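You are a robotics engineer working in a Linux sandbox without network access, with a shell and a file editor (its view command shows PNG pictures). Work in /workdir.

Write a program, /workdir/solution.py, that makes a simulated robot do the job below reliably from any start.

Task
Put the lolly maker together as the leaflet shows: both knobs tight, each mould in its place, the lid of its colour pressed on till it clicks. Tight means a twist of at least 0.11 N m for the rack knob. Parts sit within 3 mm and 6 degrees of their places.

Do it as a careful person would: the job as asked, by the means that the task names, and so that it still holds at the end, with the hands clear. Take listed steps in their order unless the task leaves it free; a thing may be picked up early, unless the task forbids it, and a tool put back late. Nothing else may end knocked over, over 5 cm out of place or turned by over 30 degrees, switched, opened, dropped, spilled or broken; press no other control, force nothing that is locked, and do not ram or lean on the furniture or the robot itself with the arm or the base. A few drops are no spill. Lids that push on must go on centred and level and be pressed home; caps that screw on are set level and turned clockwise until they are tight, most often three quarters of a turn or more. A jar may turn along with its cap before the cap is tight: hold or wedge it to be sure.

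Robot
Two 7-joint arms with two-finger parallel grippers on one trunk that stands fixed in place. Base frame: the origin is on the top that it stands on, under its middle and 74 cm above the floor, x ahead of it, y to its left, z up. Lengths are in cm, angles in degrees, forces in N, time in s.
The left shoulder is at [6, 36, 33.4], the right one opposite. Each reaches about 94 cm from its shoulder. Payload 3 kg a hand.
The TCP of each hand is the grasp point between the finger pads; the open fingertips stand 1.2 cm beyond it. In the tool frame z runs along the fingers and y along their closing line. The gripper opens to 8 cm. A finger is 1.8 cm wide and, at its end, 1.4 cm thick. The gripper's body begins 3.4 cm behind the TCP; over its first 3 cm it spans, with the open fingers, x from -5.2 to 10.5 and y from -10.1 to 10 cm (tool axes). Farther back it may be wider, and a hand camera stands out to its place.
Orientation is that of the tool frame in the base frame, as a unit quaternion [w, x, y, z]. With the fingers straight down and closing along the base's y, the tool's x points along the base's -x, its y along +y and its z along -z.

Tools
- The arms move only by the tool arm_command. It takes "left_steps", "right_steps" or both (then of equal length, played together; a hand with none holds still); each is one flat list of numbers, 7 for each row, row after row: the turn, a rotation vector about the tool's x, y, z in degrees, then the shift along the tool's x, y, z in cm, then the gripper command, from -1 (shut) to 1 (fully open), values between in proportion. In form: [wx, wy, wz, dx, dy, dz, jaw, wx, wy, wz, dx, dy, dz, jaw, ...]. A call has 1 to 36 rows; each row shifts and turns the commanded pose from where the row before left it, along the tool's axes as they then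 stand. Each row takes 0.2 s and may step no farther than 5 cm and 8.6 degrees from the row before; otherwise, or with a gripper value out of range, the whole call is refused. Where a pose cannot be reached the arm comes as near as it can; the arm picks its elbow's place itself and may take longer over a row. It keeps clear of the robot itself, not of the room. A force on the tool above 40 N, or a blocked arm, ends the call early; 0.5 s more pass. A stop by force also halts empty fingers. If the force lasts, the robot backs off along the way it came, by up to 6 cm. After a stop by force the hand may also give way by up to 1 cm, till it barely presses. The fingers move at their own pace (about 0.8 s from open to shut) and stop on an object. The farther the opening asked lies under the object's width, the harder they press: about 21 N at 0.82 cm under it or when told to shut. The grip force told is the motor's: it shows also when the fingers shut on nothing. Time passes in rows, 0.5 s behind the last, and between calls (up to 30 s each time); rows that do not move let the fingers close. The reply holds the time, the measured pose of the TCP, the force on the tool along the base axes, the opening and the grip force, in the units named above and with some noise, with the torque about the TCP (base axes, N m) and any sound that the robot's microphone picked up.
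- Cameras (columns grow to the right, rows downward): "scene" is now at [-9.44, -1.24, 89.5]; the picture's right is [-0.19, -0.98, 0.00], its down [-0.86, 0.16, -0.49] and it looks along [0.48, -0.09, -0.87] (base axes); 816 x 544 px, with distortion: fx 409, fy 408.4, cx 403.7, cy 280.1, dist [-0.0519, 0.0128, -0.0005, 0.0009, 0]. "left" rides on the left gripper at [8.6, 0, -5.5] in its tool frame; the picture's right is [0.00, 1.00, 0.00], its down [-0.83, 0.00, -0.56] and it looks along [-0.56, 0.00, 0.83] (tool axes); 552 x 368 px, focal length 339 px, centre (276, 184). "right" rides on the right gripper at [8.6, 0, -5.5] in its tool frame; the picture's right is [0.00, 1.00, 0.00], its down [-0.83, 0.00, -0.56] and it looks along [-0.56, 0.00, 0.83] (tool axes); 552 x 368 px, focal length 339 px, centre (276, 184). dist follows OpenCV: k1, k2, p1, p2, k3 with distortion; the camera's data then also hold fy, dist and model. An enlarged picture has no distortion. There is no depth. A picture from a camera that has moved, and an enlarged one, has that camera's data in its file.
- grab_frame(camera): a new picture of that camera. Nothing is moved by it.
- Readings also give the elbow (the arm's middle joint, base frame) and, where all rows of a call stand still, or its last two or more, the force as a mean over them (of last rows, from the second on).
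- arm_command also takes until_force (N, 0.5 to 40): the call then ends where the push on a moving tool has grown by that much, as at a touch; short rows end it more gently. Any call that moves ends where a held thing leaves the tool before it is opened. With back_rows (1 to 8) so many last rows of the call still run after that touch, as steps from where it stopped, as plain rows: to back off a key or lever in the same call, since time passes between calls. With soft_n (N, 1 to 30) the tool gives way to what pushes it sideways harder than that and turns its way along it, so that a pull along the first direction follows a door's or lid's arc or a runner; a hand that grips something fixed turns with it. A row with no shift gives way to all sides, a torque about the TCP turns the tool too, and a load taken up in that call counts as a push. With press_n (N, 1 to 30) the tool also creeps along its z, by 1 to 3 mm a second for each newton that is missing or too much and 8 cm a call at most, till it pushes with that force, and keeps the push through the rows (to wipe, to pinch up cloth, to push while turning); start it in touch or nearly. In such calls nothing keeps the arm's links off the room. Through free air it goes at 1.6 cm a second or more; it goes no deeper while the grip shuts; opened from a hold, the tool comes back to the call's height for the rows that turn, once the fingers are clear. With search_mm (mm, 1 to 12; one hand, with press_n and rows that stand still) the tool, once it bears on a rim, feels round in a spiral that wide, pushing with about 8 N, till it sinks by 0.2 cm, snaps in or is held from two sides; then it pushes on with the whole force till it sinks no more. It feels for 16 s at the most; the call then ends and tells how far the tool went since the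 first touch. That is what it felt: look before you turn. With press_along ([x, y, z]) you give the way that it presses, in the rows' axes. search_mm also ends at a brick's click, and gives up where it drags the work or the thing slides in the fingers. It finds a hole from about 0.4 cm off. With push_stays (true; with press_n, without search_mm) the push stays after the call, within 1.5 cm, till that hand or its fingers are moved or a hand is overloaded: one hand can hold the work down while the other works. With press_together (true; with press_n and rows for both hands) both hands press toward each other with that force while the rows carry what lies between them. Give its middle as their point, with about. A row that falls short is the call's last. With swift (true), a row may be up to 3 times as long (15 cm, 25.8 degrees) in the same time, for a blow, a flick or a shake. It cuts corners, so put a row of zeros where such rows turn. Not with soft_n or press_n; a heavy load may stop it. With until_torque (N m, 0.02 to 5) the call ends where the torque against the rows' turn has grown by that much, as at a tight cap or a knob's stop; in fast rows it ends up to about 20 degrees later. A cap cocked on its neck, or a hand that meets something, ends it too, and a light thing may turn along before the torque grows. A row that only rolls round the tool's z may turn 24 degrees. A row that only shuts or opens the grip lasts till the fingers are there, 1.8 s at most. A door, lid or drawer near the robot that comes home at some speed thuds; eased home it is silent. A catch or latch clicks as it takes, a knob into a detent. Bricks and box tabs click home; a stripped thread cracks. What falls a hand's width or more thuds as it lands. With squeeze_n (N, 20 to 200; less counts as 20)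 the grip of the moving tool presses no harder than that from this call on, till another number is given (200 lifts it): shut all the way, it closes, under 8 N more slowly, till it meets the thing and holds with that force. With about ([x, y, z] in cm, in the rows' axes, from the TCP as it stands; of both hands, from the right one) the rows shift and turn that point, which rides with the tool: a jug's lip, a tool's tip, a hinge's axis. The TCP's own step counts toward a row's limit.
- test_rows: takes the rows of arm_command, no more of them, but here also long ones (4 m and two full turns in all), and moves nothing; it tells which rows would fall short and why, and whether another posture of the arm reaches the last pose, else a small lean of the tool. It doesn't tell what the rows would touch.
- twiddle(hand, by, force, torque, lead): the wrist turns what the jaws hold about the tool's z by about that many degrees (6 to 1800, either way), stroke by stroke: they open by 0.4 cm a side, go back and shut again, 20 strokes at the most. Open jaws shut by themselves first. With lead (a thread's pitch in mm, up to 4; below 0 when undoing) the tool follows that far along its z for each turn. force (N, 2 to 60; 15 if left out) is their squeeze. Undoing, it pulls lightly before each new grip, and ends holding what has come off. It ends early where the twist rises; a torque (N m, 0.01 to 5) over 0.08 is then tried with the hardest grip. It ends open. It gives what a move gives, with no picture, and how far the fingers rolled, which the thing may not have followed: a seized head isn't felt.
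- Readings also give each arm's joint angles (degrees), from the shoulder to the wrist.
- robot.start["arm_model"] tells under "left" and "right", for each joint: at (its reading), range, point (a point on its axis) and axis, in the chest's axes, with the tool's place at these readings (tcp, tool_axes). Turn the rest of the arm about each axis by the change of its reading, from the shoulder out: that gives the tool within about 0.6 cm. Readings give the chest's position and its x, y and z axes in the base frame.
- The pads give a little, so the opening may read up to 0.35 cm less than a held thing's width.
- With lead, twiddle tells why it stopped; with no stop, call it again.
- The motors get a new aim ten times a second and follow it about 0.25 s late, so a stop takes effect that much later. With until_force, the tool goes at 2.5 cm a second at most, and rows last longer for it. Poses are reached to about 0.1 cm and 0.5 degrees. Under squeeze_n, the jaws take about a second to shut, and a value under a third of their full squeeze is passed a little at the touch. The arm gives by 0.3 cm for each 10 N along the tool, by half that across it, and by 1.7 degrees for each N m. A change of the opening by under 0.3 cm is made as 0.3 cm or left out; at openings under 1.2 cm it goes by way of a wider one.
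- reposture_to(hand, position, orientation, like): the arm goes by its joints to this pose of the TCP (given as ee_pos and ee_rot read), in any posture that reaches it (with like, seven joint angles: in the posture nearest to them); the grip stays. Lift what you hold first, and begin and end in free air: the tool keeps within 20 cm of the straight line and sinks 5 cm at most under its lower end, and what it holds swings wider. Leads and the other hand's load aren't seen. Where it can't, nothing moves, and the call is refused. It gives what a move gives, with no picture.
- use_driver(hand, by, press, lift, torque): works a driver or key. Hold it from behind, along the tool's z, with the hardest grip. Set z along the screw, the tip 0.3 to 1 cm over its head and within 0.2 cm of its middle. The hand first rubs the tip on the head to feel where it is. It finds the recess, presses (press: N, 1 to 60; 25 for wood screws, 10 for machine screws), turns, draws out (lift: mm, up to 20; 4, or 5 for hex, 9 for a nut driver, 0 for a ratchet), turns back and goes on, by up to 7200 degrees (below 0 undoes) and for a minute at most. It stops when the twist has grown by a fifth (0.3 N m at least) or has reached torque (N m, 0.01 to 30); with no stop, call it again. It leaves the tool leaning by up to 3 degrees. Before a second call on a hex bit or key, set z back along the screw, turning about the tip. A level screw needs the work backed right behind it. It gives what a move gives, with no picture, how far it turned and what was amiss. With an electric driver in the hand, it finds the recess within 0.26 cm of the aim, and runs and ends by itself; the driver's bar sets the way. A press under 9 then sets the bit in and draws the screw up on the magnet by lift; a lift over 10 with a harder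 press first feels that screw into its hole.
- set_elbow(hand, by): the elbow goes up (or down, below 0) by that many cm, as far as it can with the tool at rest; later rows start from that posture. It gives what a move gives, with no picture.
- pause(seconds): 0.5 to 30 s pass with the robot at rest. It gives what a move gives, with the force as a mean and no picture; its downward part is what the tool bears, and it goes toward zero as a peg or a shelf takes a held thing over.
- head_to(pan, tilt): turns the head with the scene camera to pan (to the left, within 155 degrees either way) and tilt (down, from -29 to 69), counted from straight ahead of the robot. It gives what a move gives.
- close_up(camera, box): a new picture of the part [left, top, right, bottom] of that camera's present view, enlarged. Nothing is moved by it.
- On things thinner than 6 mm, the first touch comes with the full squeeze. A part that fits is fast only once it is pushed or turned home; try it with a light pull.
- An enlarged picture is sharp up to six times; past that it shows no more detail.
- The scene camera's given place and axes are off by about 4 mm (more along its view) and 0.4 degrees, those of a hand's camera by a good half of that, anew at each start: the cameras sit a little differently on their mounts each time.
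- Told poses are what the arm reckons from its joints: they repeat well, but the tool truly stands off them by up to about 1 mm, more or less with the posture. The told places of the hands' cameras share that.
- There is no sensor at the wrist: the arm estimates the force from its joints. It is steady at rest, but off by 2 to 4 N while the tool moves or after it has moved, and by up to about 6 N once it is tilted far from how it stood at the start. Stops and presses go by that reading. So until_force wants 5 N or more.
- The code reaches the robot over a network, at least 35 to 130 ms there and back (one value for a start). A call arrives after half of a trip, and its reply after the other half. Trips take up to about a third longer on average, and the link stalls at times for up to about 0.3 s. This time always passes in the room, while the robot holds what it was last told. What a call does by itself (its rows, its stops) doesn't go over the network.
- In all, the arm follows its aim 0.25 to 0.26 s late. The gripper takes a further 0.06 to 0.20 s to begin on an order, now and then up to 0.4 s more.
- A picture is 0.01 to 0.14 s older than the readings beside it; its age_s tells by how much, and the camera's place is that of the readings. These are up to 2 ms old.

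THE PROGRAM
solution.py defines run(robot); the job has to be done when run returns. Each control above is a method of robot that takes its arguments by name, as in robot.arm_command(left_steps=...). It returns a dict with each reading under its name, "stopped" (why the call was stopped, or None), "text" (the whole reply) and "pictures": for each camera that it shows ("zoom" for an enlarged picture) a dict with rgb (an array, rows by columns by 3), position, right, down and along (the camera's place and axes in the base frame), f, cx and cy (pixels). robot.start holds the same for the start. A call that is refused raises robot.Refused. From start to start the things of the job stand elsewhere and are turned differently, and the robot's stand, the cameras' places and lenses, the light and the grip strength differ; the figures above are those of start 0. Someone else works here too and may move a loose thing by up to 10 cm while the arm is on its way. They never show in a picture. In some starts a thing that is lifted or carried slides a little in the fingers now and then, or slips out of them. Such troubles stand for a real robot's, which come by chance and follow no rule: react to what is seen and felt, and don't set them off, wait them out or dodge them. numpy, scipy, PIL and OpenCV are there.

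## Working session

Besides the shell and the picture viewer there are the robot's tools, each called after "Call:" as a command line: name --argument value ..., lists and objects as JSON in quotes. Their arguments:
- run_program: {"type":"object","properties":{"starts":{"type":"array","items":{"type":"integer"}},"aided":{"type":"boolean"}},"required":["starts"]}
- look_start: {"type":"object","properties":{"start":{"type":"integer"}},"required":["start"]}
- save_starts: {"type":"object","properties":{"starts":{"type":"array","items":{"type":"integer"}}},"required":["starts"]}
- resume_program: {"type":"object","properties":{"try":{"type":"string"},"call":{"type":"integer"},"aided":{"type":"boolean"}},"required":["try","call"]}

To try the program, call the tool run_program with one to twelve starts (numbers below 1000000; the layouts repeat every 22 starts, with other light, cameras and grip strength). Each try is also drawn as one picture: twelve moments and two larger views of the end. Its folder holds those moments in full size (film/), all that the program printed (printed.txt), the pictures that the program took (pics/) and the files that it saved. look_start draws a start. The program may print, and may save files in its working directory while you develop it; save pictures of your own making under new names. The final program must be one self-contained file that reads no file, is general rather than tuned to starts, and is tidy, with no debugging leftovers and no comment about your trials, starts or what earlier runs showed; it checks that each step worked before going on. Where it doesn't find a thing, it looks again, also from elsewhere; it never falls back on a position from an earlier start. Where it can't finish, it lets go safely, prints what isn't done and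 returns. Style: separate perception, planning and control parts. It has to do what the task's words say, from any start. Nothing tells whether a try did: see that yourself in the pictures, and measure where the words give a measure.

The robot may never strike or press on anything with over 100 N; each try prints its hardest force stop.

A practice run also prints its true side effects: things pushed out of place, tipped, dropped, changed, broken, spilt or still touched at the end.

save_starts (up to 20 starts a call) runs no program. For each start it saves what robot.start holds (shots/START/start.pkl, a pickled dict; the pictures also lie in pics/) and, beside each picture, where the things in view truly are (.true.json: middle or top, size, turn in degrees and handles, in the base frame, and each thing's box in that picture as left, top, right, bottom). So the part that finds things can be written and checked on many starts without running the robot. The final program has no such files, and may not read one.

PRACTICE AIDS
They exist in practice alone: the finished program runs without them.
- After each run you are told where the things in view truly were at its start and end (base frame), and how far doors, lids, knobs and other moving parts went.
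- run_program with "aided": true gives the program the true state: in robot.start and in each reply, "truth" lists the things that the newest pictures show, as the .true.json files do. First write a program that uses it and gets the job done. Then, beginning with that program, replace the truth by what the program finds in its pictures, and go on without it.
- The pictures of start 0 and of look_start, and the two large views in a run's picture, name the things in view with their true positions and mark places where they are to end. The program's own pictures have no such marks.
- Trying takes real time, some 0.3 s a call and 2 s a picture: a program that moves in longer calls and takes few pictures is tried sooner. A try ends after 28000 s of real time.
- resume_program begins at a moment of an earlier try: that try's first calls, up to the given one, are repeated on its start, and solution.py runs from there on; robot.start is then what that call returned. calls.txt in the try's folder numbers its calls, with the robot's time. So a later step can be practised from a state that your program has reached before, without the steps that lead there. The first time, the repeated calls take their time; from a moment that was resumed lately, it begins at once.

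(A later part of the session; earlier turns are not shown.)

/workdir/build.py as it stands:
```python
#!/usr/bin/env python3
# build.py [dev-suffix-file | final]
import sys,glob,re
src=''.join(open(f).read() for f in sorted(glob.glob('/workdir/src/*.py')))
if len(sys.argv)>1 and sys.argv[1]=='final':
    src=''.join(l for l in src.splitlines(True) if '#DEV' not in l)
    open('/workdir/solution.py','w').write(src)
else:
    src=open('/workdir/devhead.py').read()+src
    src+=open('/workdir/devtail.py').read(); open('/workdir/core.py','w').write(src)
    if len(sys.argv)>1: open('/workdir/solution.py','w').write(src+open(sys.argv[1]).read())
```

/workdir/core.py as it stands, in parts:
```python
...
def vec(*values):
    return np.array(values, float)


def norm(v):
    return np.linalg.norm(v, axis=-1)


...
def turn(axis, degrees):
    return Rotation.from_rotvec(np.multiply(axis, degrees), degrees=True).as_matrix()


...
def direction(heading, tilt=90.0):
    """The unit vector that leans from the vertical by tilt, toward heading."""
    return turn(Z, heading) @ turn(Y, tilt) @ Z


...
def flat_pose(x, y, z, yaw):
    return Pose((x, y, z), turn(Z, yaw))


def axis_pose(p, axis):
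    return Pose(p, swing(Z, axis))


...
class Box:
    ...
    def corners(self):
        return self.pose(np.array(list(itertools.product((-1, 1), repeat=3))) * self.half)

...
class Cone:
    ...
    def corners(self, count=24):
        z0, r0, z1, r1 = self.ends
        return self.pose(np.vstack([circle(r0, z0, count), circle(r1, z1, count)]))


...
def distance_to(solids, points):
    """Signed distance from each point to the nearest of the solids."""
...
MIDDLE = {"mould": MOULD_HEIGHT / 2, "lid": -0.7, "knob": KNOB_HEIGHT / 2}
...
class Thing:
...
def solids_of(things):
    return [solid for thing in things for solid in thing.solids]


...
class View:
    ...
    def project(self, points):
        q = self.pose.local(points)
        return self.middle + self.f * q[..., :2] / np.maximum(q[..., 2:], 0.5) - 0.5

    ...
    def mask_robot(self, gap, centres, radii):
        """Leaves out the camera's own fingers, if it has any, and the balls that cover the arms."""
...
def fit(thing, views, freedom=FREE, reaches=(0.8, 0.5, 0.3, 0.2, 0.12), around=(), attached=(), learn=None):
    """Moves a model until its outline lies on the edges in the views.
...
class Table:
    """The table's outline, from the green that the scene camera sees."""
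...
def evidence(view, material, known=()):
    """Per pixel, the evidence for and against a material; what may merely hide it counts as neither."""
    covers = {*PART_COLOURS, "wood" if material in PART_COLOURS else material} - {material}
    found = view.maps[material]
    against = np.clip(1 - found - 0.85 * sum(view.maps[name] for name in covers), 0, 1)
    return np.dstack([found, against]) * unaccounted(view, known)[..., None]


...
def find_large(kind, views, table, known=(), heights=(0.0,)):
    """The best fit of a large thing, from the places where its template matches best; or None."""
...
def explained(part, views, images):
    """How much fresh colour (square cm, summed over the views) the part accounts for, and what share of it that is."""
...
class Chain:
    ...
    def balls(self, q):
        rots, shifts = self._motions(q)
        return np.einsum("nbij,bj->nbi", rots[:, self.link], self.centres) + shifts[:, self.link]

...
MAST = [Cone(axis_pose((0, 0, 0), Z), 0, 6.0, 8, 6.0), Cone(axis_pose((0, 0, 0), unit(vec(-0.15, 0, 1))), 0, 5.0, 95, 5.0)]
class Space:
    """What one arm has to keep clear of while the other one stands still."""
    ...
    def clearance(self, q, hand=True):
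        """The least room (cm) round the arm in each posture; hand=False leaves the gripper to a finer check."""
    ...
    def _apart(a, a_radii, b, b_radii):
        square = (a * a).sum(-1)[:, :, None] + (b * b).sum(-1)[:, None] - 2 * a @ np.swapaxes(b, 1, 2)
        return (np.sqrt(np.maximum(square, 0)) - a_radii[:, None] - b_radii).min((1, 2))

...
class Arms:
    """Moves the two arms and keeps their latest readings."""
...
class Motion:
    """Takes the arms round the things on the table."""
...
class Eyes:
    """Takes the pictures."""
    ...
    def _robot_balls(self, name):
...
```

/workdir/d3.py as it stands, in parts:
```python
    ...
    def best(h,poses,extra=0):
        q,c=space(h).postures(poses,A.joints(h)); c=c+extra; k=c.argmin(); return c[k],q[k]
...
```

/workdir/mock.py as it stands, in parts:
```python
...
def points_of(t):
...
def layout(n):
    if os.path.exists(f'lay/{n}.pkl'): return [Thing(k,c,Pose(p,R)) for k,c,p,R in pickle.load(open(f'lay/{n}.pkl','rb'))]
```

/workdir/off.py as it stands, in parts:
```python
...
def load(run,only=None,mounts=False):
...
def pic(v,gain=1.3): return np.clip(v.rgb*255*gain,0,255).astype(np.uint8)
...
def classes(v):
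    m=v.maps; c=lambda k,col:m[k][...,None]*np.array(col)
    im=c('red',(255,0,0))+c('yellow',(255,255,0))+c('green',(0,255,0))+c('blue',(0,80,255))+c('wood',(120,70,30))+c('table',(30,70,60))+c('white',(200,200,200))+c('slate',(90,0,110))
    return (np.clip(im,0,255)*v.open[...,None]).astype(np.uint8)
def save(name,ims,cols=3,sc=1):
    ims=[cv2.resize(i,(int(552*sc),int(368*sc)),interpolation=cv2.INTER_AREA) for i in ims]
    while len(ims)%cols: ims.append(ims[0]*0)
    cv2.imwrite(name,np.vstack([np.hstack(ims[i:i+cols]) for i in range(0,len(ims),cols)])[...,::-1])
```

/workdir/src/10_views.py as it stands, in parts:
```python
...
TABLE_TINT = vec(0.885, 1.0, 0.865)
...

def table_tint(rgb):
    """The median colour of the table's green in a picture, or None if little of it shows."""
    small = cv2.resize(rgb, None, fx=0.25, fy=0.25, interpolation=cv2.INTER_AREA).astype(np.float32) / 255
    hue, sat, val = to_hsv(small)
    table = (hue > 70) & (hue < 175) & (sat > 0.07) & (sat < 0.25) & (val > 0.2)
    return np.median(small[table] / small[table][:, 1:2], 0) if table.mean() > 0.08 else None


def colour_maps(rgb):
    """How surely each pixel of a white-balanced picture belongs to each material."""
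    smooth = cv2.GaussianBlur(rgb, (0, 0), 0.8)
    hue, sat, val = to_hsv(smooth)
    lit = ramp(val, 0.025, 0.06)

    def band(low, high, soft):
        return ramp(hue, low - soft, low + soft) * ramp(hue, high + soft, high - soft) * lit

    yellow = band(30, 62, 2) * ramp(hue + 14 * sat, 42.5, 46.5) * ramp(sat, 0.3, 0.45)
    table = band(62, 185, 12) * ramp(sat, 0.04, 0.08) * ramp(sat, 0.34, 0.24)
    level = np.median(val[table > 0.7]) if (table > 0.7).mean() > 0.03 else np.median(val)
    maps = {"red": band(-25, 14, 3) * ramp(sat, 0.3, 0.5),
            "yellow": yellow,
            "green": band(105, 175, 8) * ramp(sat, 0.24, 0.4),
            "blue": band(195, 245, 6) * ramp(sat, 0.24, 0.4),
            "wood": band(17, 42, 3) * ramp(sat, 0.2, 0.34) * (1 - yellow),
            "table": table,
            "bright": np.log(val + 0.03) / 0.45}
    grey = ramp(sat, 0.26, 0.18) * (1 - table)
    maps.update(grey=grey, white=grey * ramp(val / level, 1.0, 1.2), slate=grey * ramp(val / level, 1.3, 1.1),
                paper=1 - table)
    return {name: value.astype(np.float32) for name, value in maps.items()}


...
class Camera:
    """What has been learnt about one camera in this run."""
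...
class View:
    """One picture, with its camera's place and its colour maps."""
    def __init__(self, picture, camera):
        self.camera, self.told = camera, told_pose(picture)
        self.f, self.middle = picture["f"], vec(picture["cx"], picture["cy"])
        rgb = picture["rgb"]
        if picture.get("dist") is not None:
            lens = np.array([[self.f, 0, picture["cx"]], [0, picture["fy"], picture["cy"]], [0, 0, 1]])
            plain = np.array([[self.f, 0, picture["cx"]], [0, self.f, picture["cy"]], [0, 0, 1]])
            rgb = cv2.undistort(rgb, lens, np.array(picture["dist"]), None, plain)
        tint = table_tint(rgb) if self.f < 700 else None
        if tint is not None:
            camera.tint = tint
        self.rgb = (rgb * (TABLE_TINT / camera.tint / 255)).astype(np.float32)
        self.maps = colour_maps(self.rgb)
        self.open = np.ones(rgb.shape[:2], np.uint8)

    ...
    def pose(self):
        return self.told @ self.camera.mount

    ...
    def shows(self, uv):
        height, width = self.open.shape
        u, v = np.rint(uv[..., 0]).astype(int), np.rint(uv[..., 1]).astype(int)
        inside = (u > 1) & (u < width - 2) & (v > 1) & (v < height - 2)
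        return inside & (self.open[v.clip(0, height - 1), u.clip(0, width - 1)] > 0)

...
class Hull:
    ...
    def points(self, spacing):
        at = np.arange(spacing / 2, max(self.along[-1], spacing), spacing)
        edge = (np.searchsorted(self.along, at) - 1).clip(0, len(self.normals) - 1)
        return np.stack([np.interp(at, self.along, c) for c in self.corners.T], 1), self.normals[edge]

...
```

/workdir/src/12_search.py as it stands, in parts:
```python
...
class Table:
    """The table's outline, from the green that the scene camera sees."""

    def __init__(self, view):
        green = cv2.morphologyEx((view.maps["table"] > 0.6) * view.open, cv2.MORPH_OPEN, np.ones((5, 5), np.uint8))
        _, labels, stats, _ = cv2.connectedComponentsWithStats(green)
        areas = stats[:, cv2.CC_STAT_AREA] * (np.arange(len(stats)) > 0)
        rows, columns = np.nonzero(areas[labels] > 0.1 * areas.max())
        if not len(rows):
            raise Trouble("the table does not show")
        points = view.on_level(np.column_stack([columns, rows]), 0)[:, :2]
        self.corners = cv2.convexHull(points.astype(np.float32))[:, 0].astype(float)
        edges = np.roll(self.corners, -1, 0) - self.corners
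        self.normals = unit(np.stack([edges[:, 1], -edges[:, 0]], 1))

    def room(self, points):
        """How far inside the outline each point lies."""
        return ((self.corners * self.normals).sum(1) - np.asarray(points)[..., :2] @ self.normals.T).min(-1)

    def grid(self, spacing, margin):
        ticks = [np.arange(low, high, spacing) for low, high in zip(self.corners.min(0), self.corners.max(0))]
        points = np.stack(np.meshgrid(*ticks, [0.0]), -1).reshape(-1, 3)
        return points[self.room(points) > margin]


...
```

Call:
run_program --starts '[0,3,4,8,13]' --aided true

```text
start 0: the program ran to its end; ended at 265 s after 169 calls; force stops 0; side effects: none; picture: runs/021_start0/film.png
truly, at the start (base frame, cm): lolly stand middle [46.5, 0.4, 3.0], turned 40.0 degrees; mould rack middle [22.3, -17.3, 2.2], turned 45.0 degrees; red lolly mould middle [28.1, -24.9, 4.1], turned 45.0 degrees; yellow lolly mould middle [47.3, -14.2, 3.3], turned 116.0 degrees; green lolly mould middle [31.0, -35.1, 4.1], turned 155.0 degrees; green lolly mould middle [18.2, -7.6, 3.3], turned -63.0 degrees; red lolly mould middle [29.1, -42.7, 1.5], turned 43.0 degrees; yellow lolly mould middle [55.4, -11.6, 3.3], turned 75.0 degrees; rack knob middle [78.0, 12.1, 1.6], turned 1.0 degrees; rack knob middle [80.3, 17.8, 1.6], turned 35.0 degrees; red lolly lid middle [70.6, 22.3, 5.5], turned 47.0 degrees; yellow lolly lid middle [71.3, 1.1, 2.3], turned 147.0 degrees; green lolly lid middle [70.2, 32.9, 5.5], turned 47.0 degrees; green lolly lid middle [77.0, 33.0, 3.1], turned -106.0 degrees; red lolly lid middle [65.1, 27.3, 5.5], turned 47.0 degrees; yellow lolly lid middle [75.7, 27.8, 5.5], turned 47.0 degrees
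truly, at the end (base frame, cm): lolly stand middle [46.5, 0.4, 3.0], turned 40.0 degrees; mould rack middle [22.3, -17.3, 2.2], turned 45.0 degrees; red lolly mould middle [28.1, -24.9, 4.1], turned 45.0 degrees; yellow lolly mould middle [47.3, -14.2, 3.3], turned 116.0 degrees; green lolly mould middle [31.0, -35.1, 4.1], turned 155.0 degrees; green lolly mould middle [18.2, -7.6, 3.3], turned -63.0 degrees; red lolly mould middle [29.1, -42.7, 1.5], turned 43.0 degrees; yellow lolly mould middle [55.4, -11.6, 3.3], turned 75.0 degrees; rack knob middle [78.0, 12.1, 1.6], turned 1.0 degrees; rack knob middle [80.3, 17.8, 1.6], turned 35.0 degrees; red lolly lid middle [70.6, 22.3, 5.5], turned 47.0 degrees; yellow lolly lid middle [71.3, 1.1, 2.3], turned 147.0 degrees; green lolly lid middle [70.2, 32.9, 5.5], turned 47.0 degrees; green lolly lid middle [77.0, 33.0, 3.1], turned -106.0 degrees; red lolly lid middle [65.1, 27.3, 5.5], turned 47.0 degrees; yellow lolly lid middle [75.7, 27.8, 5.5], turned 47.0 degrees
~~~~^^^^^^^^^^^^^^^^^^^^^^^^^^^^^^^^^^^^^^^^^^^^^^^^^^^^^^
  File "solution.py", line 1359, in look_round
    views += self.look_from(hand, *choice, point if width else None, width)
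             ~~~~~~~~~~~~~~^^^^^^^^^^^^^^^^^^^^^^^^^^^^^^^^^^^^^^^^^^^^^^^^
  File "solution.py", line 1345, in look_from
    self.motion.go_alone(hand, q)
    ~~~~~~~~~~~~~~~~~~~~^^^^^^^^^
  File "solution.py", line 1278, in go_alone
    self.go(hand, q)
    ~~~~~~~^^^^^^^^^
  File "solution.py", line 1270, in go
    raise Trouble(f"the {hand} arm does not arrive")
<run_path>.Trouble: the left arm does not arrive

start 3: the program ran to its end; ended at 227 s after 157 calls; force stops 0; side effects: none; picture: runs/021_start3/film.png
truly, at the start (base frame, cm): lolly stand middle [45.2, 4.8, 3.0], turned 57.0 degrees; mould rack middle [21.1, -19.1, 2.2], turned 44.0 degrees; red lolly mould middle [26.8, -26.7, 4.1], turned 44.0 degrees; yellow lolly mould middle [60.6, 2.4, 3.3], turned 13.0 degrees; green lolly mould middle [10.7, -14.1, 3.3], turned 139.0 degrees; green lolly mould middle [22.0, -4.5, 3.3], turned -125.0 degrees; red lolly mould middle [22.3, -36.5, 4.1], turned -171.0 degrees; yellow lolly mould middle [50.6, -15.2, 3.3], turned -46.0 degrees; rack knob middle [87.0, 24.4, 1.6], turned 104.0 degrees; rack knob middle [72.6, 6.1, 1.6], turned -116.0 degrees; red lolly lid middle [71.6, 16.5, 3.1], turned -130.0 degrees; yellow lolly lid middle [66.4, 12.0, 3.1], turned -42.0 degrees; green lolly lid middle [71.8, 32.4, 5.5], turned 42.0 degrees; green lolly lid middle [62.9, 39.3, 2.3], turned 92.0 degrees; red lolly lid middle [66.2, 27.4, 5.5], turned 42.0 degrees; yellow lolly lid middle [81.1, 24.0, 3.1], turned -46.0 degrees
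truly, at the end (base frame, cm): lolly stand middle [45.2, 4.8, 3.0], turned 57.0 degrees; mould rack middle [21.1, -19.1, 2.2], turned 44.0 degrees; red lolly mould middle [26.8, -26.7, 4.1], turned 44.0 degrees; yellow lolly mould middle [60.6, 2.4, 3.3], turned 13.0 degrees; green lolly mould middle [10.7, -14.1, 3.3], turned 139.0 degrees; green lolly mould middle [22.0, -4.5, 3.3], turned -125.0 degrees; red lolly mould middle [22.3, -36.5, 4.1], turned -171.0 degrees; yellow lolly mould middle [50.6, -15.2, 3.3], turned -46.0 degrees; rack knob middle [87.0, 24.4, 1.6], turned 104.0 degrees; rack knob middle [72.6, 6.1, 1.6], turned -116.0 degrees; red lolly lid middle [71.6, 16.5, 3.1], turned -130.0 degrees; yellow lolly lid middle [66.4, 12.0, 3.1], turned -42.0 degrees; green lolly lid middle [71.8, 32.4, 5.5], turned 42.0 degrees; green lolly lid middle [62.9, 39.3, 2.3], turned 92.0 degrees; red lolly lid middle [66.2, 27.4, 5.5], turned 42.0 degrees; yellow lolly lid middle [81.1, 24.0, 3.1], turned -46.0 degrees
t 88 226 real 186 stand err [-0.02  0.01] -0.13 ryggry missing 0
BAD rack knob [87.  24.4  1.6] T0 got [86.8 24.5  1.8] 77
BAD rack knob [72.6  6.1  1.6] T0 got [72.5  6.1  1.7] 21

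start 4: the program ran to its end; ended at 217 s after 146 calls; force stops 0; side effects: none; picture: runs/021_start4/film.png
truly, at the start (base frame, cm): lolly stand middle [42.9, 5.9, 3.0], turned 36.0 degrees; mould rack middle [22.5, -16.4, 2.2], turned 44.0 degrees; red lolly mould middle [28.3, -24.0, 4.1], turned 44.0 degrees; yellow lolly mould middle [56.7, 0.2, 3.3], turned -33.0 degrees; green lolly mould middle [19.3, -42.2, 1.5], turned 78.0 degrees; green lolly mould middle [35.5, -26.1, 4.1], turned 44.0 degrees; red lolly mould middle [54.6, -17.1, 3.3], turned 46.0 degrees; yellow lolly mould middle [40.4, -20.3, 4.1], turned -9.0 degrees; rack knob middle [76.8, 8.6, 1.2], turned 148.0 degrees; rack knob middle [86.4, 32.6, 0.8], turned -24.0 degrees; red lolly lid middle [71.2, 14.7, 3.1], turned -152.0 degrees; yellow lolly lid middle [80.7, 23.8, 3.0], turned 146.0 degrees; green lolly lid middle [71.4, 33.2, 5.5], turned 45.0 degrees; green lolly lid middle [70.0, 42.4, 2.3], turned -36.0 degrees; red lolly lid middle [66.1, 27.9, 5.5], turned 45.0 degrees; yellow lolly lid middle [76.7, 27.9, 5.5], turned 45.0 degrees
truly, at the end (base frame, cm): lolly stand middle [42.9, 5.9, 3.0], turned 36.0 degrees; mould rack middle [22.5, -16.4, 2.2], turned 44.0 degrees; red lolly mould middle [28.3, -24.0, 4.1], turned 44.0 degrees; yellow lolly mould middle [56.7, 0.2, 3.3], turned -33.0 degrees; green lolly mould middle [35.5, -26.1, 4.1], turned 44.0 degrees; red lolly mould middle [54.6, -17.1, 3.3], turned 46.0 degrees; yellow lolly mould middle [40.4, -20.3, 4.1], turned -9.0 degrees; rack knob middle [76.8, 8.6, 1.2], turned 148.0 degrees; rack knob middle [86.4, 32.6, 0.8], turned -24.0 degrees; red lolly lid middle [71.2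, 14.7, 3.1], turned -152.0 degrees; yellow lolly lid middle [80.7, 23.8, 3.0], turned 146.0 degrees; green lolly lid middle [71.4, 33.2, 5.5], turned 45.0 degrees; green lolly lid middle [70.0, 42.4, 2.3], turned -36.0 degrees; red lolly lid middle [66.1, 27.9, 5.5], turned 45.0 degrees; yellow lolly lid middle [76.7, 27.9, 5.5], turned 45.0 degrees; mould board middle [27.1, -21.0, 0.9], turned 44.0 degrees
~~~~^^^^^^^^^^^^^^^^^^^^^^^^^^^^^^^^^^^^^^^^^^^^^^^^^^^^^^
  File "solution.py", line 1359, in look_round
    views += self.look_from(hand, *choice, point if width else None, width)
             ~~~~~~~~~~~~~~^^^^^^^^^^^^^^^^^^^^^^^^^^^^^^^^^^^^^^^^^^^^^^^^
  File "solution.py", line 1345, in look_from
    self.motion.go_alone(hand, q)
    ~~~~~~~~~~~~~~~~~~~~^^^^^^^^^
  File "solution.py", line 1278, in go_alone
    self.go(hand, q)
    ~~~~~~~^^^^^^^^^
  File "solution.py", line 1270, in go
    raise Trouble(f"the {hand} arm does not arrive")
<run_path>.Trouble: the left arm does not arrive

start 8: the program ran to its end; ended at 241 s after 164 calls; force stops 0; side effects: none; picture: runs/021_start8/film.png
truly, at the start (base frame, cm): lolly stand middle [42.7, 6.2, 3.0], turned 66.0 degrees; mould rack middle [20.1, -13.2, 2.2], turned 46.0 degrees; red lolly mould middle [28.9, -17.8, 4.1], turned -167.0 degrees; yellow lolly mould middle [38.4, -17.2, 4.1], turned 46.0 degrees; green lolly mould middle [41.1, -28.7, 3.3], turned -157.0 degrees; green lolly mould middle [52.0, -10.5, 3.3], turned -155.0 degrees; red lolly mould middle [25.7, -30.3, 4.1], turned 168.0 degrees; yellow lolly mould middle [46.7, -21.8, 3.3], turned 173.0 degrees; rack knob middle [86.8, 21.1, 1.6], turned 87.0 degrees; rack knob middle [80.2, 13.2, 1.6],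 turned 16.0 degrees; red lolly lid middle [71.4, 22.6, 5.5], turned 45.0 degrees; yellow lolly lid middle [61.5, -8.0, 2.3], turned 107.0 degrees; green lolly lid middle [71.4, 33.2, 5.5], turned 45.0 degrees; green lolly lid middle [62.2, 12.5, 3.1], turned -91.0 degrees; red lolly lid middle [66.1, 27.9, 5.5], turned 45.0 degrees; yellow lolly lid middle [76.7, 27.9, 5.5], turned 45.0 degrees
truly, at the end (base frame, cm): lolly stand middle [42.7, 6.2, 3.0], turned 66.0 degrees; mould rack middle [20.1, -13.2, 2.2], turned 46.0 degrees; red lolly mould middle [28.9, -17.8, 4.1], turned -167.0 degrees; yellow lolly mould middle [38.4, -17.2, 4.1], turned 46.0 degrees; green lolly mould middle [41.1, -28.7, 3.3], turned -157.0 degrees; green lolly mould middle [52.0, -10.5, 3.3], turned -155.0 degrees; red lolly mould middle [25.7, -30.3, 4.1], turned 168.0 degrees; yellow lolly mould middle [46.7, -21.8, 3.3], turned 173.0 degrees; rack knob middle [86.8, 21.1, 1.6], turned 87.0 degrees; rack knob middle [80.2, 13.2, 1.6], turned 16.0 degrees; red lolly lid middle [71.4, 22.6, 5.5], turned 45.0 degrees; yellow lolly lid middle [61.5, -8.0, 2.3], turned 107.0 degrees; green lolly lid middle [71.4, 33.2, 5.5], turned 45.0 degrees; green lolly lid middle [62.2, 12.5, 3.1], turned -91.0 degrees; red lolly lid middle [66.1, 27.9, 5.5], turned 45.0 degrees; yellow lolly lid middle [76.7, 27.9, 5.5], turned 45.0 degrees
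~~~~^^^^^^^^^^^^^^^^^^^^^^^^^^^^^^^^^^^^^^^^^^^^^^^^^^^^^^
  File "solution.py", line 1359, in look_round
    views += self.look_from(hand, *choice, point if width else None, width)
             ~~~~~~~~~~~~~~^^^^^^^^^^^^^^^^^^^^^^^^^^^^^^^^^^^^^^^^^^^^^^^^
  File "solution.py", line 1345, in look_from
    self.motion.go_alone(hand, q)
    ~~~~~~~~~~~~~~~~~~~~^^^^^^^^^
  File "solution.py", line 1278, in go_alone
    self.go(hand, q)
    ~~~~~~~^^^^^^^^^
  File "solution.py", line 1270, in go
    raise Trouble(f"the {hand} arm does not arrive")
<run_path>.Trouble: the left arm does not arrive

start 13: the program ran to its end; ended at 226 s after 145 calls; force stops 0; side effects: none; picture: runs/021_start13/film.png
truly, at the start (base frame, cm): lolly stand middle [48.8, 1.4, 3.0], turned 59.0 degrees; mould rack middle [21.4, -15.6, 2.2], turned 48.0 degrees; red lolly mould middle [27.0, -25.3, 4.1], turned 44.0 degrees; yellow lolly mould middle [40.6, -15.6, 4.1], turned -130.0 degrees; green lolly mould middle [52.7, -16.7, 3.3], turned -69.0 degrees; green lolly mould middle [44.7, -24.1, 1.5], turned 63.0 degrees; red lolly mould middle [37.2, -35.3, 3.3], turned 121.0 degrees; yellow lolly mould middle [32.5, -17.4, 4.1], turned 48.0 degrees; rack knob middle [76.5, 36.7, 1.6], turned -95.0 degrees; rack knob middle [64.8, -5.5, 0.8], turned 22.0 degrees; red lolly lid middle [74.7, 18.8, 2.5], turned 39.0 degrees; yellow lolly lid middle [80.0, 18.4, 3.1], turned 158.0 degrees; green lolly lid middle [72.7, 29.9, 3.1], turned -147.0 degrees; green lolly lid middle [63.4, 15.3, 5.4], turned 160.0 degrees; red lolly lid middle [66.0, 28.9, 5.5], turned 41.0 degrees; yellow lolly lid middle [78.1, 26.4, 5.5], turned 78.0 degrees
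truly, at the end (base frame, cm): lolly stand middle [48.8, 1.4, 3.0], turned 59.0 degrees; mould rack middle [21.4, -15.6, 2.2], turned 48.0 degrees; red lolly mould middle [27.0, -25.3, 4.1], turned 44.0 degrees; yellow lolly mould middle [40.6, -15.6, 4.1], turned -130.0 degrees; green lolly mould middle [52.7, -16.7, 3.3], turned -69.0 degrees; green lolly mould middle [44.7, -24.1, 1.5], turned 63.0 degrees; red lolly mould middle [37.2, -35.3, 3.3], turned 121.0 degrees; yellow lolly mould middle [32.5, -17.4, 4.1], turned 48.0 degrees; rack knob middle [76.5, 36.7, 1.6], turned -95.0 degrees; rack knob middle [64.8, -5.5, 0.8], turned 22.0 degrees; red lolly lid middle [74.7, 18.8, 2.5], turned 39.0 degrees; yellow lolly lid middle [80.0, 18.4, 3.1], turned 158.0 degrees; green lolly lid middle [72.7, 29.9, 3.1], turned -147.0 degrees; green lolly lid middle [63.4, 15.3, 5.4], turned 160.0 degrees; red lolly lid middle [66.0, 28.9, 5.5], turned 41.0 degrees; yellow lolly lid middle [78.1, 26.4, 5.5], turned 78.0 degrees
t 86 226 real 186 stand err [0.02 0.06] 0.12 ryggry missing 6
BAD rack knob [76.5 36.7  1.6] T0 got [64.7 -5.5  1. ] 14
BAD rack knob [64.8 -5.5  0.8] T0 got [64.7 -5.5  1. ] 14
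BAD red lolly lid [74.7 18.8  2.5] T69 got None None
BAD yellow lolly lid [80.  18.4  3.1] T115 got None None
BAD green lolly lid [72.7 29.9  3.1] T115 got [63.4 15.3  5.4] 8
BAD red lolly lid [66.  28.9  5.5] T0 got None None
BAD yellow lolly lid [78.1 26.4  5.5] T3 got None None
```

```bash
cd /workdir && grep -v "  large\|  stock" runs/021_start0/log.txt | cut -c1-260; echo; grep -v "  large\|  stock" runs/021_start13/log.txt | cut -c1-260;  grep -h "STOP\|differs\|refused" runs/021_start{4,8}/log.txt | cut -c1-260 | tail -12
```

```text
[21] leaflet [32.0, 18.72, 0.01] 53.34 0.82 stand [46.25, 0.29, -0.0] 39.59 0.98
[48] calibrated left 5 [46.34, 0.25, -0.01] 39.53 0.96 [-0.06, -0.15, 0.1] [0.09, 0.03, -0.24]
[79] calibrated right 5 [46.58, 0.34, -0.02] 39.55 0.95 [-0.07, 0.14, -0.14] [0.15, 0.18, -0.12]
[79]   stripe {-1: np.float32(0.7612542), 1: np.float32(0.0)}
[86] plan ['red', 'yellow', 'green', 'green', 'red', 'yellow'] 0.87 [31.98, 18.88, 0.01] 53.44
[120]     reposture refused [76.6, -0.8, -6.9, 146.0, -1.3, 29.0, -2.4] [93.3, 2.45, -2.61, 135.69, -6.73, 35.3, 35.99]
[125]     posture differs [93.3, 2.45, -2.61, 135.69, -6.73, 35.3, 35.99] [18.5, 8.3, 72.3, 135.2, -20.3, 37.2, 45.9]
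[194] missing 1 sweep False [[26.33, -38.33, 0.0], [81.0, 33.0, 0.0]]
[220]     reposture refused [63.6, 55.0, 14.9, 53.9, -17.2, 71.5, -102.5] [63.03, 47.75, 13.11, 65.88, -14.77, 68.66, -72.4]
[238] missing 1 sweep True [[6.5, -13.43, 0.0], [30.5, -13.43, 0.0], [6.5, 10.57, 0.0], [30.5, 10.57, 0.0], [54.5, 10.57, 0.0], [30.5, 34.57, 0.0], [54.5, 34.57, 0.0], [78.5, 34.57, 0.0], [30.5, 58.57, 0.0], [54.5, 58.57, 0.0]]
[260]     reposture refused [38.9, -10.2, 24.1, 136.9, 3.2, 80.2, -160.8] [47.34, -8.77, 39.88, 131.42, -2.74, 40.98, -150.54]
[264]     arm_command   {'left hand out of reach, approached as far as the arm can': 'row 13 (row 13: the arm would meet the other arm; short by 0.6 cm and 1.0 degrees)'}
[264]     reposture refused [48.8, -8.7, 36.5, 131.9, -2.7, 44.6, -151.0] [47.34, -8.77, 39.88, 131.42, -2.74, 40.98, -150.54]
[264]     arm_command   {'left hand out of reach, approached as far as the arm can': 'row 1 (row 1: the arm would meet the other arm; short by 0.8 cm and 1.0 degrees)'}
[264]     reposture refused [48.8, -8.8, 36.5, 131.9, -2.6, 44.6, -151.0] [47.34, -8.77, 39.88, 131.42, -2.74, 40.98, -150.54]
[265]     arm_command   {'left hand out of reach, approached as far as the arm can': 'row 1 (row 1: the arm would meet the other arm; short by 0.9 cm and 2.0 degrees)'}

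[20] leaflet [30.78, 12.65, 0.01] 48.04 0.65 stand [48.36, 1.49, -0.0] 59.26 0.97
[48] calibrated left 5 [48.82, 1.39, -0.03] 59.0 0.95 [0.11, -0.11, -0.48] [0.01, -0.13, -0.14]
[80] calibrated right 5 [48.83, 1.53, -0.02] 59.21 0.95 [0.04, 0.02, -0.2] [0.17, 0.17, 0.1]
[80]   stripe {-1: np.float32(0.6984555), 1: np.float32(0.0)}
[86] plan ['red', 'yellow', 'green', 'green', 'red', 'yellow'] 0.81 [30.76, 12.85, 0.01] 47.92
[168] missing 6 sweep False []
[168] missing 6 sweep True [[11.92, -18.91, 0.0], [35.92, -18.91, 0.0], [11.92, 5.09, 0.0], [35.92, 5.09, 0.0], [59.92, 5.09, 0.0]]
[194]     posture differs [62.93, 1.21, 20.28, 117.06, -16.34, 69.13, -59.94] [44.8, 1.4, 38.4, 117.0, -16.8, 69.3, -59.4]
[235]     reposture refused [40.8, 83.1, 88.5, 54.6, -76.3, 91.6, -83.2] [49.45, 67.67, 61.18, 53.48, -46.61, 85.85, -90.74]
[236]     posture differs [49.45, 67.67, 61.18, 53.48, -46.61, 85.85, -90.74] [40.8, 83.1, 88.5, 54.7, -76.3, 91.6, -83.2]
[236]     reposture refused [40.8, 83.1, 88.5, 54.7, -76.3, 91.6, -83.2] [48.5, 70.67, 61.32, 55.58, -49.06, 82.58, -90.02]
[237]     posture differs [48.5, 70.67, 61.32, 55.58, -49.06, 82.58, -90.02] [40.8, 83.1, 88.5, 54.7, -76.3, 91.6, -83.2]
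[237]     reposture refused [40.8, 83.1, 88.5, 54.7, -76.3, 91.6, -83.2] [56.21, 58.25, 34.14, 56.46, -21.82, 73.57, -96.83]
[238]     posture differs [56.21, 58.25, 34.14, 56.46, -21.82, 73.57, -96.83] [40.8, 83.1, 88.5, 54.7, -76.3, 91.6, -83.2]
[238]     reposture refused [40.8, 83.1, 88.5, 54.7, -76.3, 91.6, -83.2] [49.44, 67.67, 61.18, 53.54, -46.61, 85.84, -90.74]
[239]     posture differs [49.44, 67.67, 61.18, 53.54, -46.61, 85.84, -90.74] [40.8, 83.1, 88.5, 54.7, -76.3, 91.6, -83.2]
[239]     reposture refused [40.8, 83.1, 88.5, 54.7, -76.3, 91.6, -83.2] [48.5, 70.67, 61.32, 55.58, -49.06, 82.58, -90.02]
[240]     posture differs [48.5, 70.67, 61.32, 55.58, -49.06, 82.58, -90.02] [40.8, 83.1, 88.5, 54.7, -76.3, 91.6, -83.2]
[240]     reposture refused [40.8, 83.1, 88.5, 54.7, -76.3, 91.6, -83.2] [56.21, 58.25, 34.14, 56.46, -21.82, 73.57, -96.83]
[241]     posture differs [56.21, 58.25, 34.14, 56.46, -21.82, 73.57, -96.83] [40.8, 83.1, 88.5, 54.7, -76.3, 91.6, -83.2]
```

```bash
cd /workdir && cat > t7.py <<'E'
from off import *
ims=[]
for r in (13,0):
    T,V,c=load(f'runs/021_start{r}',[0]); v=V[0]; t=Table(v); im=pic(v)*1; im[v.open==0]//=2
    uv=v.project(np.column_stack([t.corners,np.zeros(len(t.corners))])); cv2.polylines(im,[uv.astype(np.int32)],True,(255,0,255),2); ims+=[im,classes(v)]
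save('v/a.png',ims,2,1.2)
E
python t7.py
```

```text
(no output)
```

View /workdir/v/a.png

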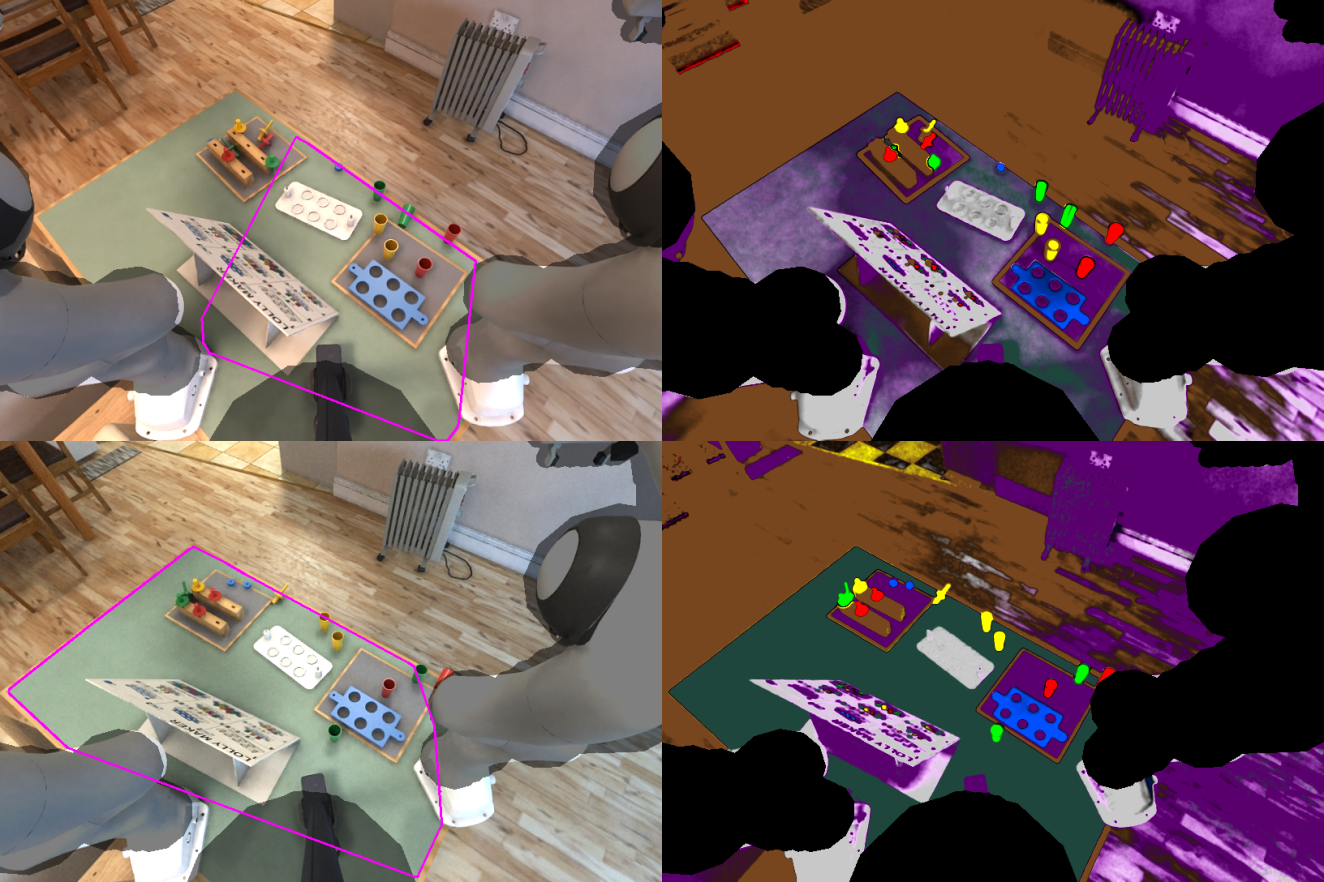

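```bash
cd /workdir && python - <<'E'
p='src/10_views.py'; s=open(p).read()
a=s.index('def table_tint('); b=s.index('def colour_maps(')
s=s[:a]+'''def table_tint(rgb, tint):
    """The commonest colour near the given tint of the table's green, or None if little of it shows."""
    pixels = cv2.resize(rgb, None, fx=0.25, fy=0.25, interpolation=cv2.INTER_AREA).reshape(-1, 3) + 1.0
    tints = (pixels / pixels[:, 1:2])[(pixels[:, 1] > 45) & (pixels[:, 0] + pixels[:, 2] < 1.89 * pixels[:, 1])
                                      & (pixels[:, 0] < 1.04 * pixels[:, 1])]
    for radius in (0.25, 0.16, 0.12, 0.12):
        near = norm(tints - tint) < radius
        if near.sum() < 0.08 * len(pixels):
            return None
        tint = np.median(tints[near], 0)
    return tint


'''+s[b:]
s=s.replace("table_tint(rgb) if self.f","table_tint(rgb, camera.tint) if self.f")
open(p,'w').write(s)
p='src/12_search.py'; s=open(p).read()
s=s.replace('''"""The table's outline, from the green that the scene camera sees."""''','''"""The table's outline: the rectangle round the green that the scene camera sees."""''')
s=s.replace("self.corners = cv2.convexHull(points.astype(np.float32))[:, 0].astype(float)","self.corners = cv2.convexHull(cv2.boxPoints(cv2.minAreaRect(points.astype(np.float32))))[:, 0].astype(float)")
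open(p,'w').write(s)
E
./build.py; python - <<'E'
from off import *
for n in range(22):
    S=pickle.load(open(f'shots/{n}/start.pkl','rb')); o=[]
    for c in ('scene','left','right'):
        t=table_tint(S['pictures'][c]['rgb'],TABLE_TINT); o.append(None if t is None else t[[0,2]].round(2).tolist())
    v=View(S['pictures']['scene'],Camera('scene',.6))
    print(n,o,'%.2f'%(v.maps['table']>.6).mean())
for r in (0,3,4,8,13):
    T,V,c=load(f'runs/021_start{r}',[0]); print(Table(V[0]).corners.round().tolist(),c['scene'].tint)
class R: start=S
A=Arms(R)
for q in ([47.34,-8.77,39.88,131.42,-2.74,40.98,-150.54],[49.45,67.67,61.18,53.48,-46.61,85.85,-90.74],[40.8,83.1,88.5,54.7,-76.3,91.6,-83.2],[93.3,2.45,-2.61,135.69,-6.73,35.3,35.99],[63.03,47.75,13.11,65.88,-14.77,68.66,-72.4]):
    sp=Space(A.chains['left'],[],A.chains['right'],Motion.PARKED); q=np.array([q]); b=sp.chain.balls(q)
    print(sp.chain.pose(q[0]).p,sp.clearance(q),sp._apart(b[:,sp.moving],sp.chain.radii[sp.moving],sp.other[None],sp.other_radii),(distance_to(MAST,b)-sp.chain.radii).min())
E
grep -h "STOP\|differs\|refused" runs/021_start4/log.txt | cut -c1-200 | tail -5; grep -i "refus" runs/021_start8/calls.txt | tail -2 | cut -c1-400
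```

```text
0 [[0.92, 0.88], [0.93, 0.87], [0.91, 0.89]] 0.20
1 [[0.92, 0.85], [0.92, 0.84], [0.89, 0.87]] 0.16
2 [[0.93, 0.9], [0.93, 0.87], [0.94, 0.89]] 0.15
3 [[0.97, 0.85], [0.96, 0.83], [0.9, 0.88]] 0.19
4 [[0.9, 0.88], [0.92, 0.86], [0.95, 0.86]] 0.17
5 [[0.97, 0.83], [0.92, 0.84], [0.95, 0.82]] 0.18
6 [[0.94, 0.89], [0.94, 0.86], [0.93, 0.88]] 0.20
7 [[0.95, 0.86], [0.93, 0.85], [0.89, 0.89]] 0.17
8 [[0.92, 0.88], [0.92, 0.87], [0.92, 0.89]] 0.17
9 [[0.91, 0.89], [0.92, 0.86], [0.89, 0.87]] 0.17
10 [[0.94, 0.91], [0.91, 0.92], [0.91, 0.91]] 0.19
11 [[0.88, 0.9], [0.93, 0.85], [0.91, 0.87]] 0.15
12 [[0.87, 0.93], [0.84, 0.92], [0.87, 0.92]] 0.19
13 [[1.0, 0.83], [0.96, 0.83], [0.9, 0.87]] 0.20
14 [[0.94, 0.89], [0.91, 0.89], [0.9, 0.91]] 0.15
15 [[0.9, 0.89], [0.94, 0.85], [0.98, 0.84]] 0.14
16 [[0.95, 0.83], [0.88, 0.87], [0.9, 0.86]] 0.21
17 [[0.93, 0.85], [0.9, 0.86], [0.89, 0.87]] 0.21
18 [[0.89, 0.9], [0.91, 0.86], [0.88, 0.89]] 0.15
19 [[0.94, 0.85], [0.93, 0.89], [0.91, 0.91]] 0.16
20 [[0.94, 0.86], [0.95, 0.82], [0.98, 0.83]] 0.17
21 [[0.91, 0.89], [0.94, 0.86], [0.94, 0.88]] 0.19
[[-37.0, -2.0], [18.0, -56.0], [104.0, 31.0], [50.0, 85.0]] [0.92 1.   0.88]
[[-37.0, -1.0], [17.0, -55.0], [103.0, 32.0], [48.0, 86.0]] [0.97 1.   0.85]
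[[-37.0, -1.0], [17.0, -55.0], [105.0, 31.0], [51.0, 86.0]] [0.9  1.   0.88]
[[-37.0, -0.0], [17.0, -55.0], [103.0, 32.0], [49.0, 86.0]] [0.92 1.   0.88]
[[-37.0, -2.0], [18.0, -56.0], [103.0, 30.0], [49.0, 85.0]] [1.   1.   0.83]
[  9.32 -18.29  32.87] [1.88] [1.88] 3.6064917131186904
[ 20.55 -38.46  20.37] [2.91] [2.91] 13.629288105930875
[ 25.31 -38.57  19.41] [7.02] [7.02] 19.196768503254017
[  5.94 -16.48  22.  ] [2.04] [3.27] 2.04082461208613
[ 31.38 -35.4   20.65] [7.62] [7.62] 9.469416911919517
[215]     posture differs [63.84, 59.82, 30.33, 49.65, -30.39, 73.71, -121.84] [44.7, 71.0, 70.9, 51.9, -68.4, 86.6, -107.1]
[215]     reposture refused [44.7, 71.0, 70.9, 51.9, -68.4, 86.6, -107.1] [63.84, 59.82, 30.33, 49.65, -30.39, 73.71, -121.84]
[216]     posture differs [63.84, 59.82, 30.33, 49.65, -30.39, 73.71, -121.84] [44.7, 70.9, 71.0, 51.9, -68.4, 86.5, -107.0]
[216]     reposture refused [44.7, 70.9, 71.0, 51.9, -68.4, 86.5, -107.0] [63.84, 59.82, 30.33, 49.65, -30.39, 73.71, -121.84]
[217]     posture differs [63.84, 59.82, 30.33, 49.65, -30.39, 73.71, -121.84] [44.7, 70.9, 71.0, 51.9, -68.4, 86.5, -107.0]
```

```bash
cd /workdir && cat > t8.py <<'E'
from off import *
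import core,json,mock
core.log=lambda *a:None
ims=[]
for n in range(22):
    S=pickle.load(open(f'shots/{n}/start.pkl','rb'))
    class R: start=S
    A=Arms(R); E=Eyes(A); V=[]
    for c in ('scene','left','right'):
        v=View(S['pictures'][c],E.cameras[c]); v.mask_robot(8 if c!='scene' else None,*E._robot_balls(c)); V.append(v)
    T={}
    for f in sorted(glob.glob(f'shots/{n}/pics/*.true.json')):
        J=json.load(open(f)); J=J if isinstance(J,list) else J['things']
        for t in J: T[(t['name'],*np.round(t['centre']))]=t
    T=list(T.values()); table=Table(V[0]); table.__dict__.update(Table(load('runs/021_start0',[0])[1][0]).__dict__)
    g=lambda k:[t for t in T if t['name']==k][0]
    st=Thing('stand','white',flat_pose(*g('lolly stand')['centre'][:2],0,g('lolly stand')['yaw'])); rk=Thing('rack','blue',flat_pose(*g('mould rack')['centre'][:2],1.8,g('mould rack')['yaw']))
    for v in V: fit(st,[v],(.03,)*6,learn=v.camera)
    L=find_large('leaflet',V,table).thing
    H=find_large('holders',V,table,[L]).thing; big=[L,st,H,Thing('tray','wood',H.pose)]; big+=[find_large('tray',V,table,[L,*big[2:]]).thing,rk]
    parts=[]
    for t in T:
        w=t['name'].split(); k=w[-1]
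        if k not in('mould','lid','knob'): continue
        col='blue' if k=='knob' else w[0]; im=[evidence(v,col,[L,rk]) for v in V]; best=[]
        for h in range(0,360,5 if t['tilt']>1 else 360):
            ax=direction(h,t['tilt']); p=Thing(k,col,axis_pose(vec(*t['centre'])-ax*MIDDLE[k],ax)); P=p.pose(mock.points_of(p))
            pen=min(distance_to(solids_of(big),P).min(),P[:,2].min(),0) if t['tilt']>12 else 0
            best.append((explained(p,V,im)[0]+25*pen,p))
        parts.append(max(best,key=lambda e:e[0])[1])
    pickle.dump([(t.kind,t.colour,t.pose.p,t.pose.R) for t in big+parts],open(f'lay/{n}.pkl','wb'))
    print(n,len(parts),'L',round(L.pose.yaw),'H',H.pose.p[:2].round(),round(H.pose.yaw),' '.join(f'{p.kind[0]}{p.pose.tilt:.0f}' for p in parts if p.pose.tilt>1))
    im=np.full((368,552,3),255,np.uint8); M=turn(Z,-45)
    for t in big[2:]+big[1:2]+parts:
        for s in t.solids:
            P=s.corners()@M.T; uv=np.column_stack([(P[:,0]-35)*9,(-P[:,1]-14)*9]); h=cv2.convexHull(uv.astype(np.int32)); c=tuple(int(255*x) for x in mock.RGB[t.colour])
            cv2.polylines(im,[h],True,c,2)
    cv2.putText(im,str(n),(5,40),0,1.4,(0,0,0),3); ims.append(im)
save('v/a.png',ims,5,.55)
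E
python t8.py
```

```text
0 14 L 53 H [71. 22.] 47 m86 l115 l115
1 14 L 56 H [71. 23.] 45 l100 l115
2 14 L 48 H [72. 23.] 45 l115 l100
3 14 L 31 H [71. 22.] 43 l115 l115 l115 l115
4 14 L 39 H [71. 23.] 45 m86 k39 l115 l95 l115
5 14 L 44 H [71. 23.] 45 k35 l115 l115
6 14 L 38 H [71. 23.] 45 l115 l115 l115
7 14 L 49 H [72. 23.] 45 m86 m86 k24 l115 l115 l71
8 14 L 52 H [72. 23.] 45 l115 l129
9 14 L 33 H [71. 23.] 45 l115 l115 l115
10 14 L 45 H [71. 22.] 44 k34 l115 l115
11 14 L 44 H [72. 22.] 45 m86 l115 l115
12 14 L 46 H [72. 22.] 41 l115 l115
13 14 L 48 H [71. 23.] 41 m86 l69 l115 l115 l8 l3
14 14 L 32 H [72. 23.] 45 m86 m86 m86 l7 l72 l115
15 14 L 43 H [69. 26.] 46 l115 l115
16 14 L 42 H [71. 23.] 45 l115 l115
17 14 L 56 H [71. 21.] 48 m86 m86 l115 l115
18 14 L 42 H [71. 23.] 45 m86 k36 l115 l72 l72
19 14 L 33 H [71. 22.] 46 k16 l115 l115 l115
20 14 L 32 H [72. 23.] 45 l8 l100
21 14 L 29 H [72. 23.] 45 l115 l72 l115
```

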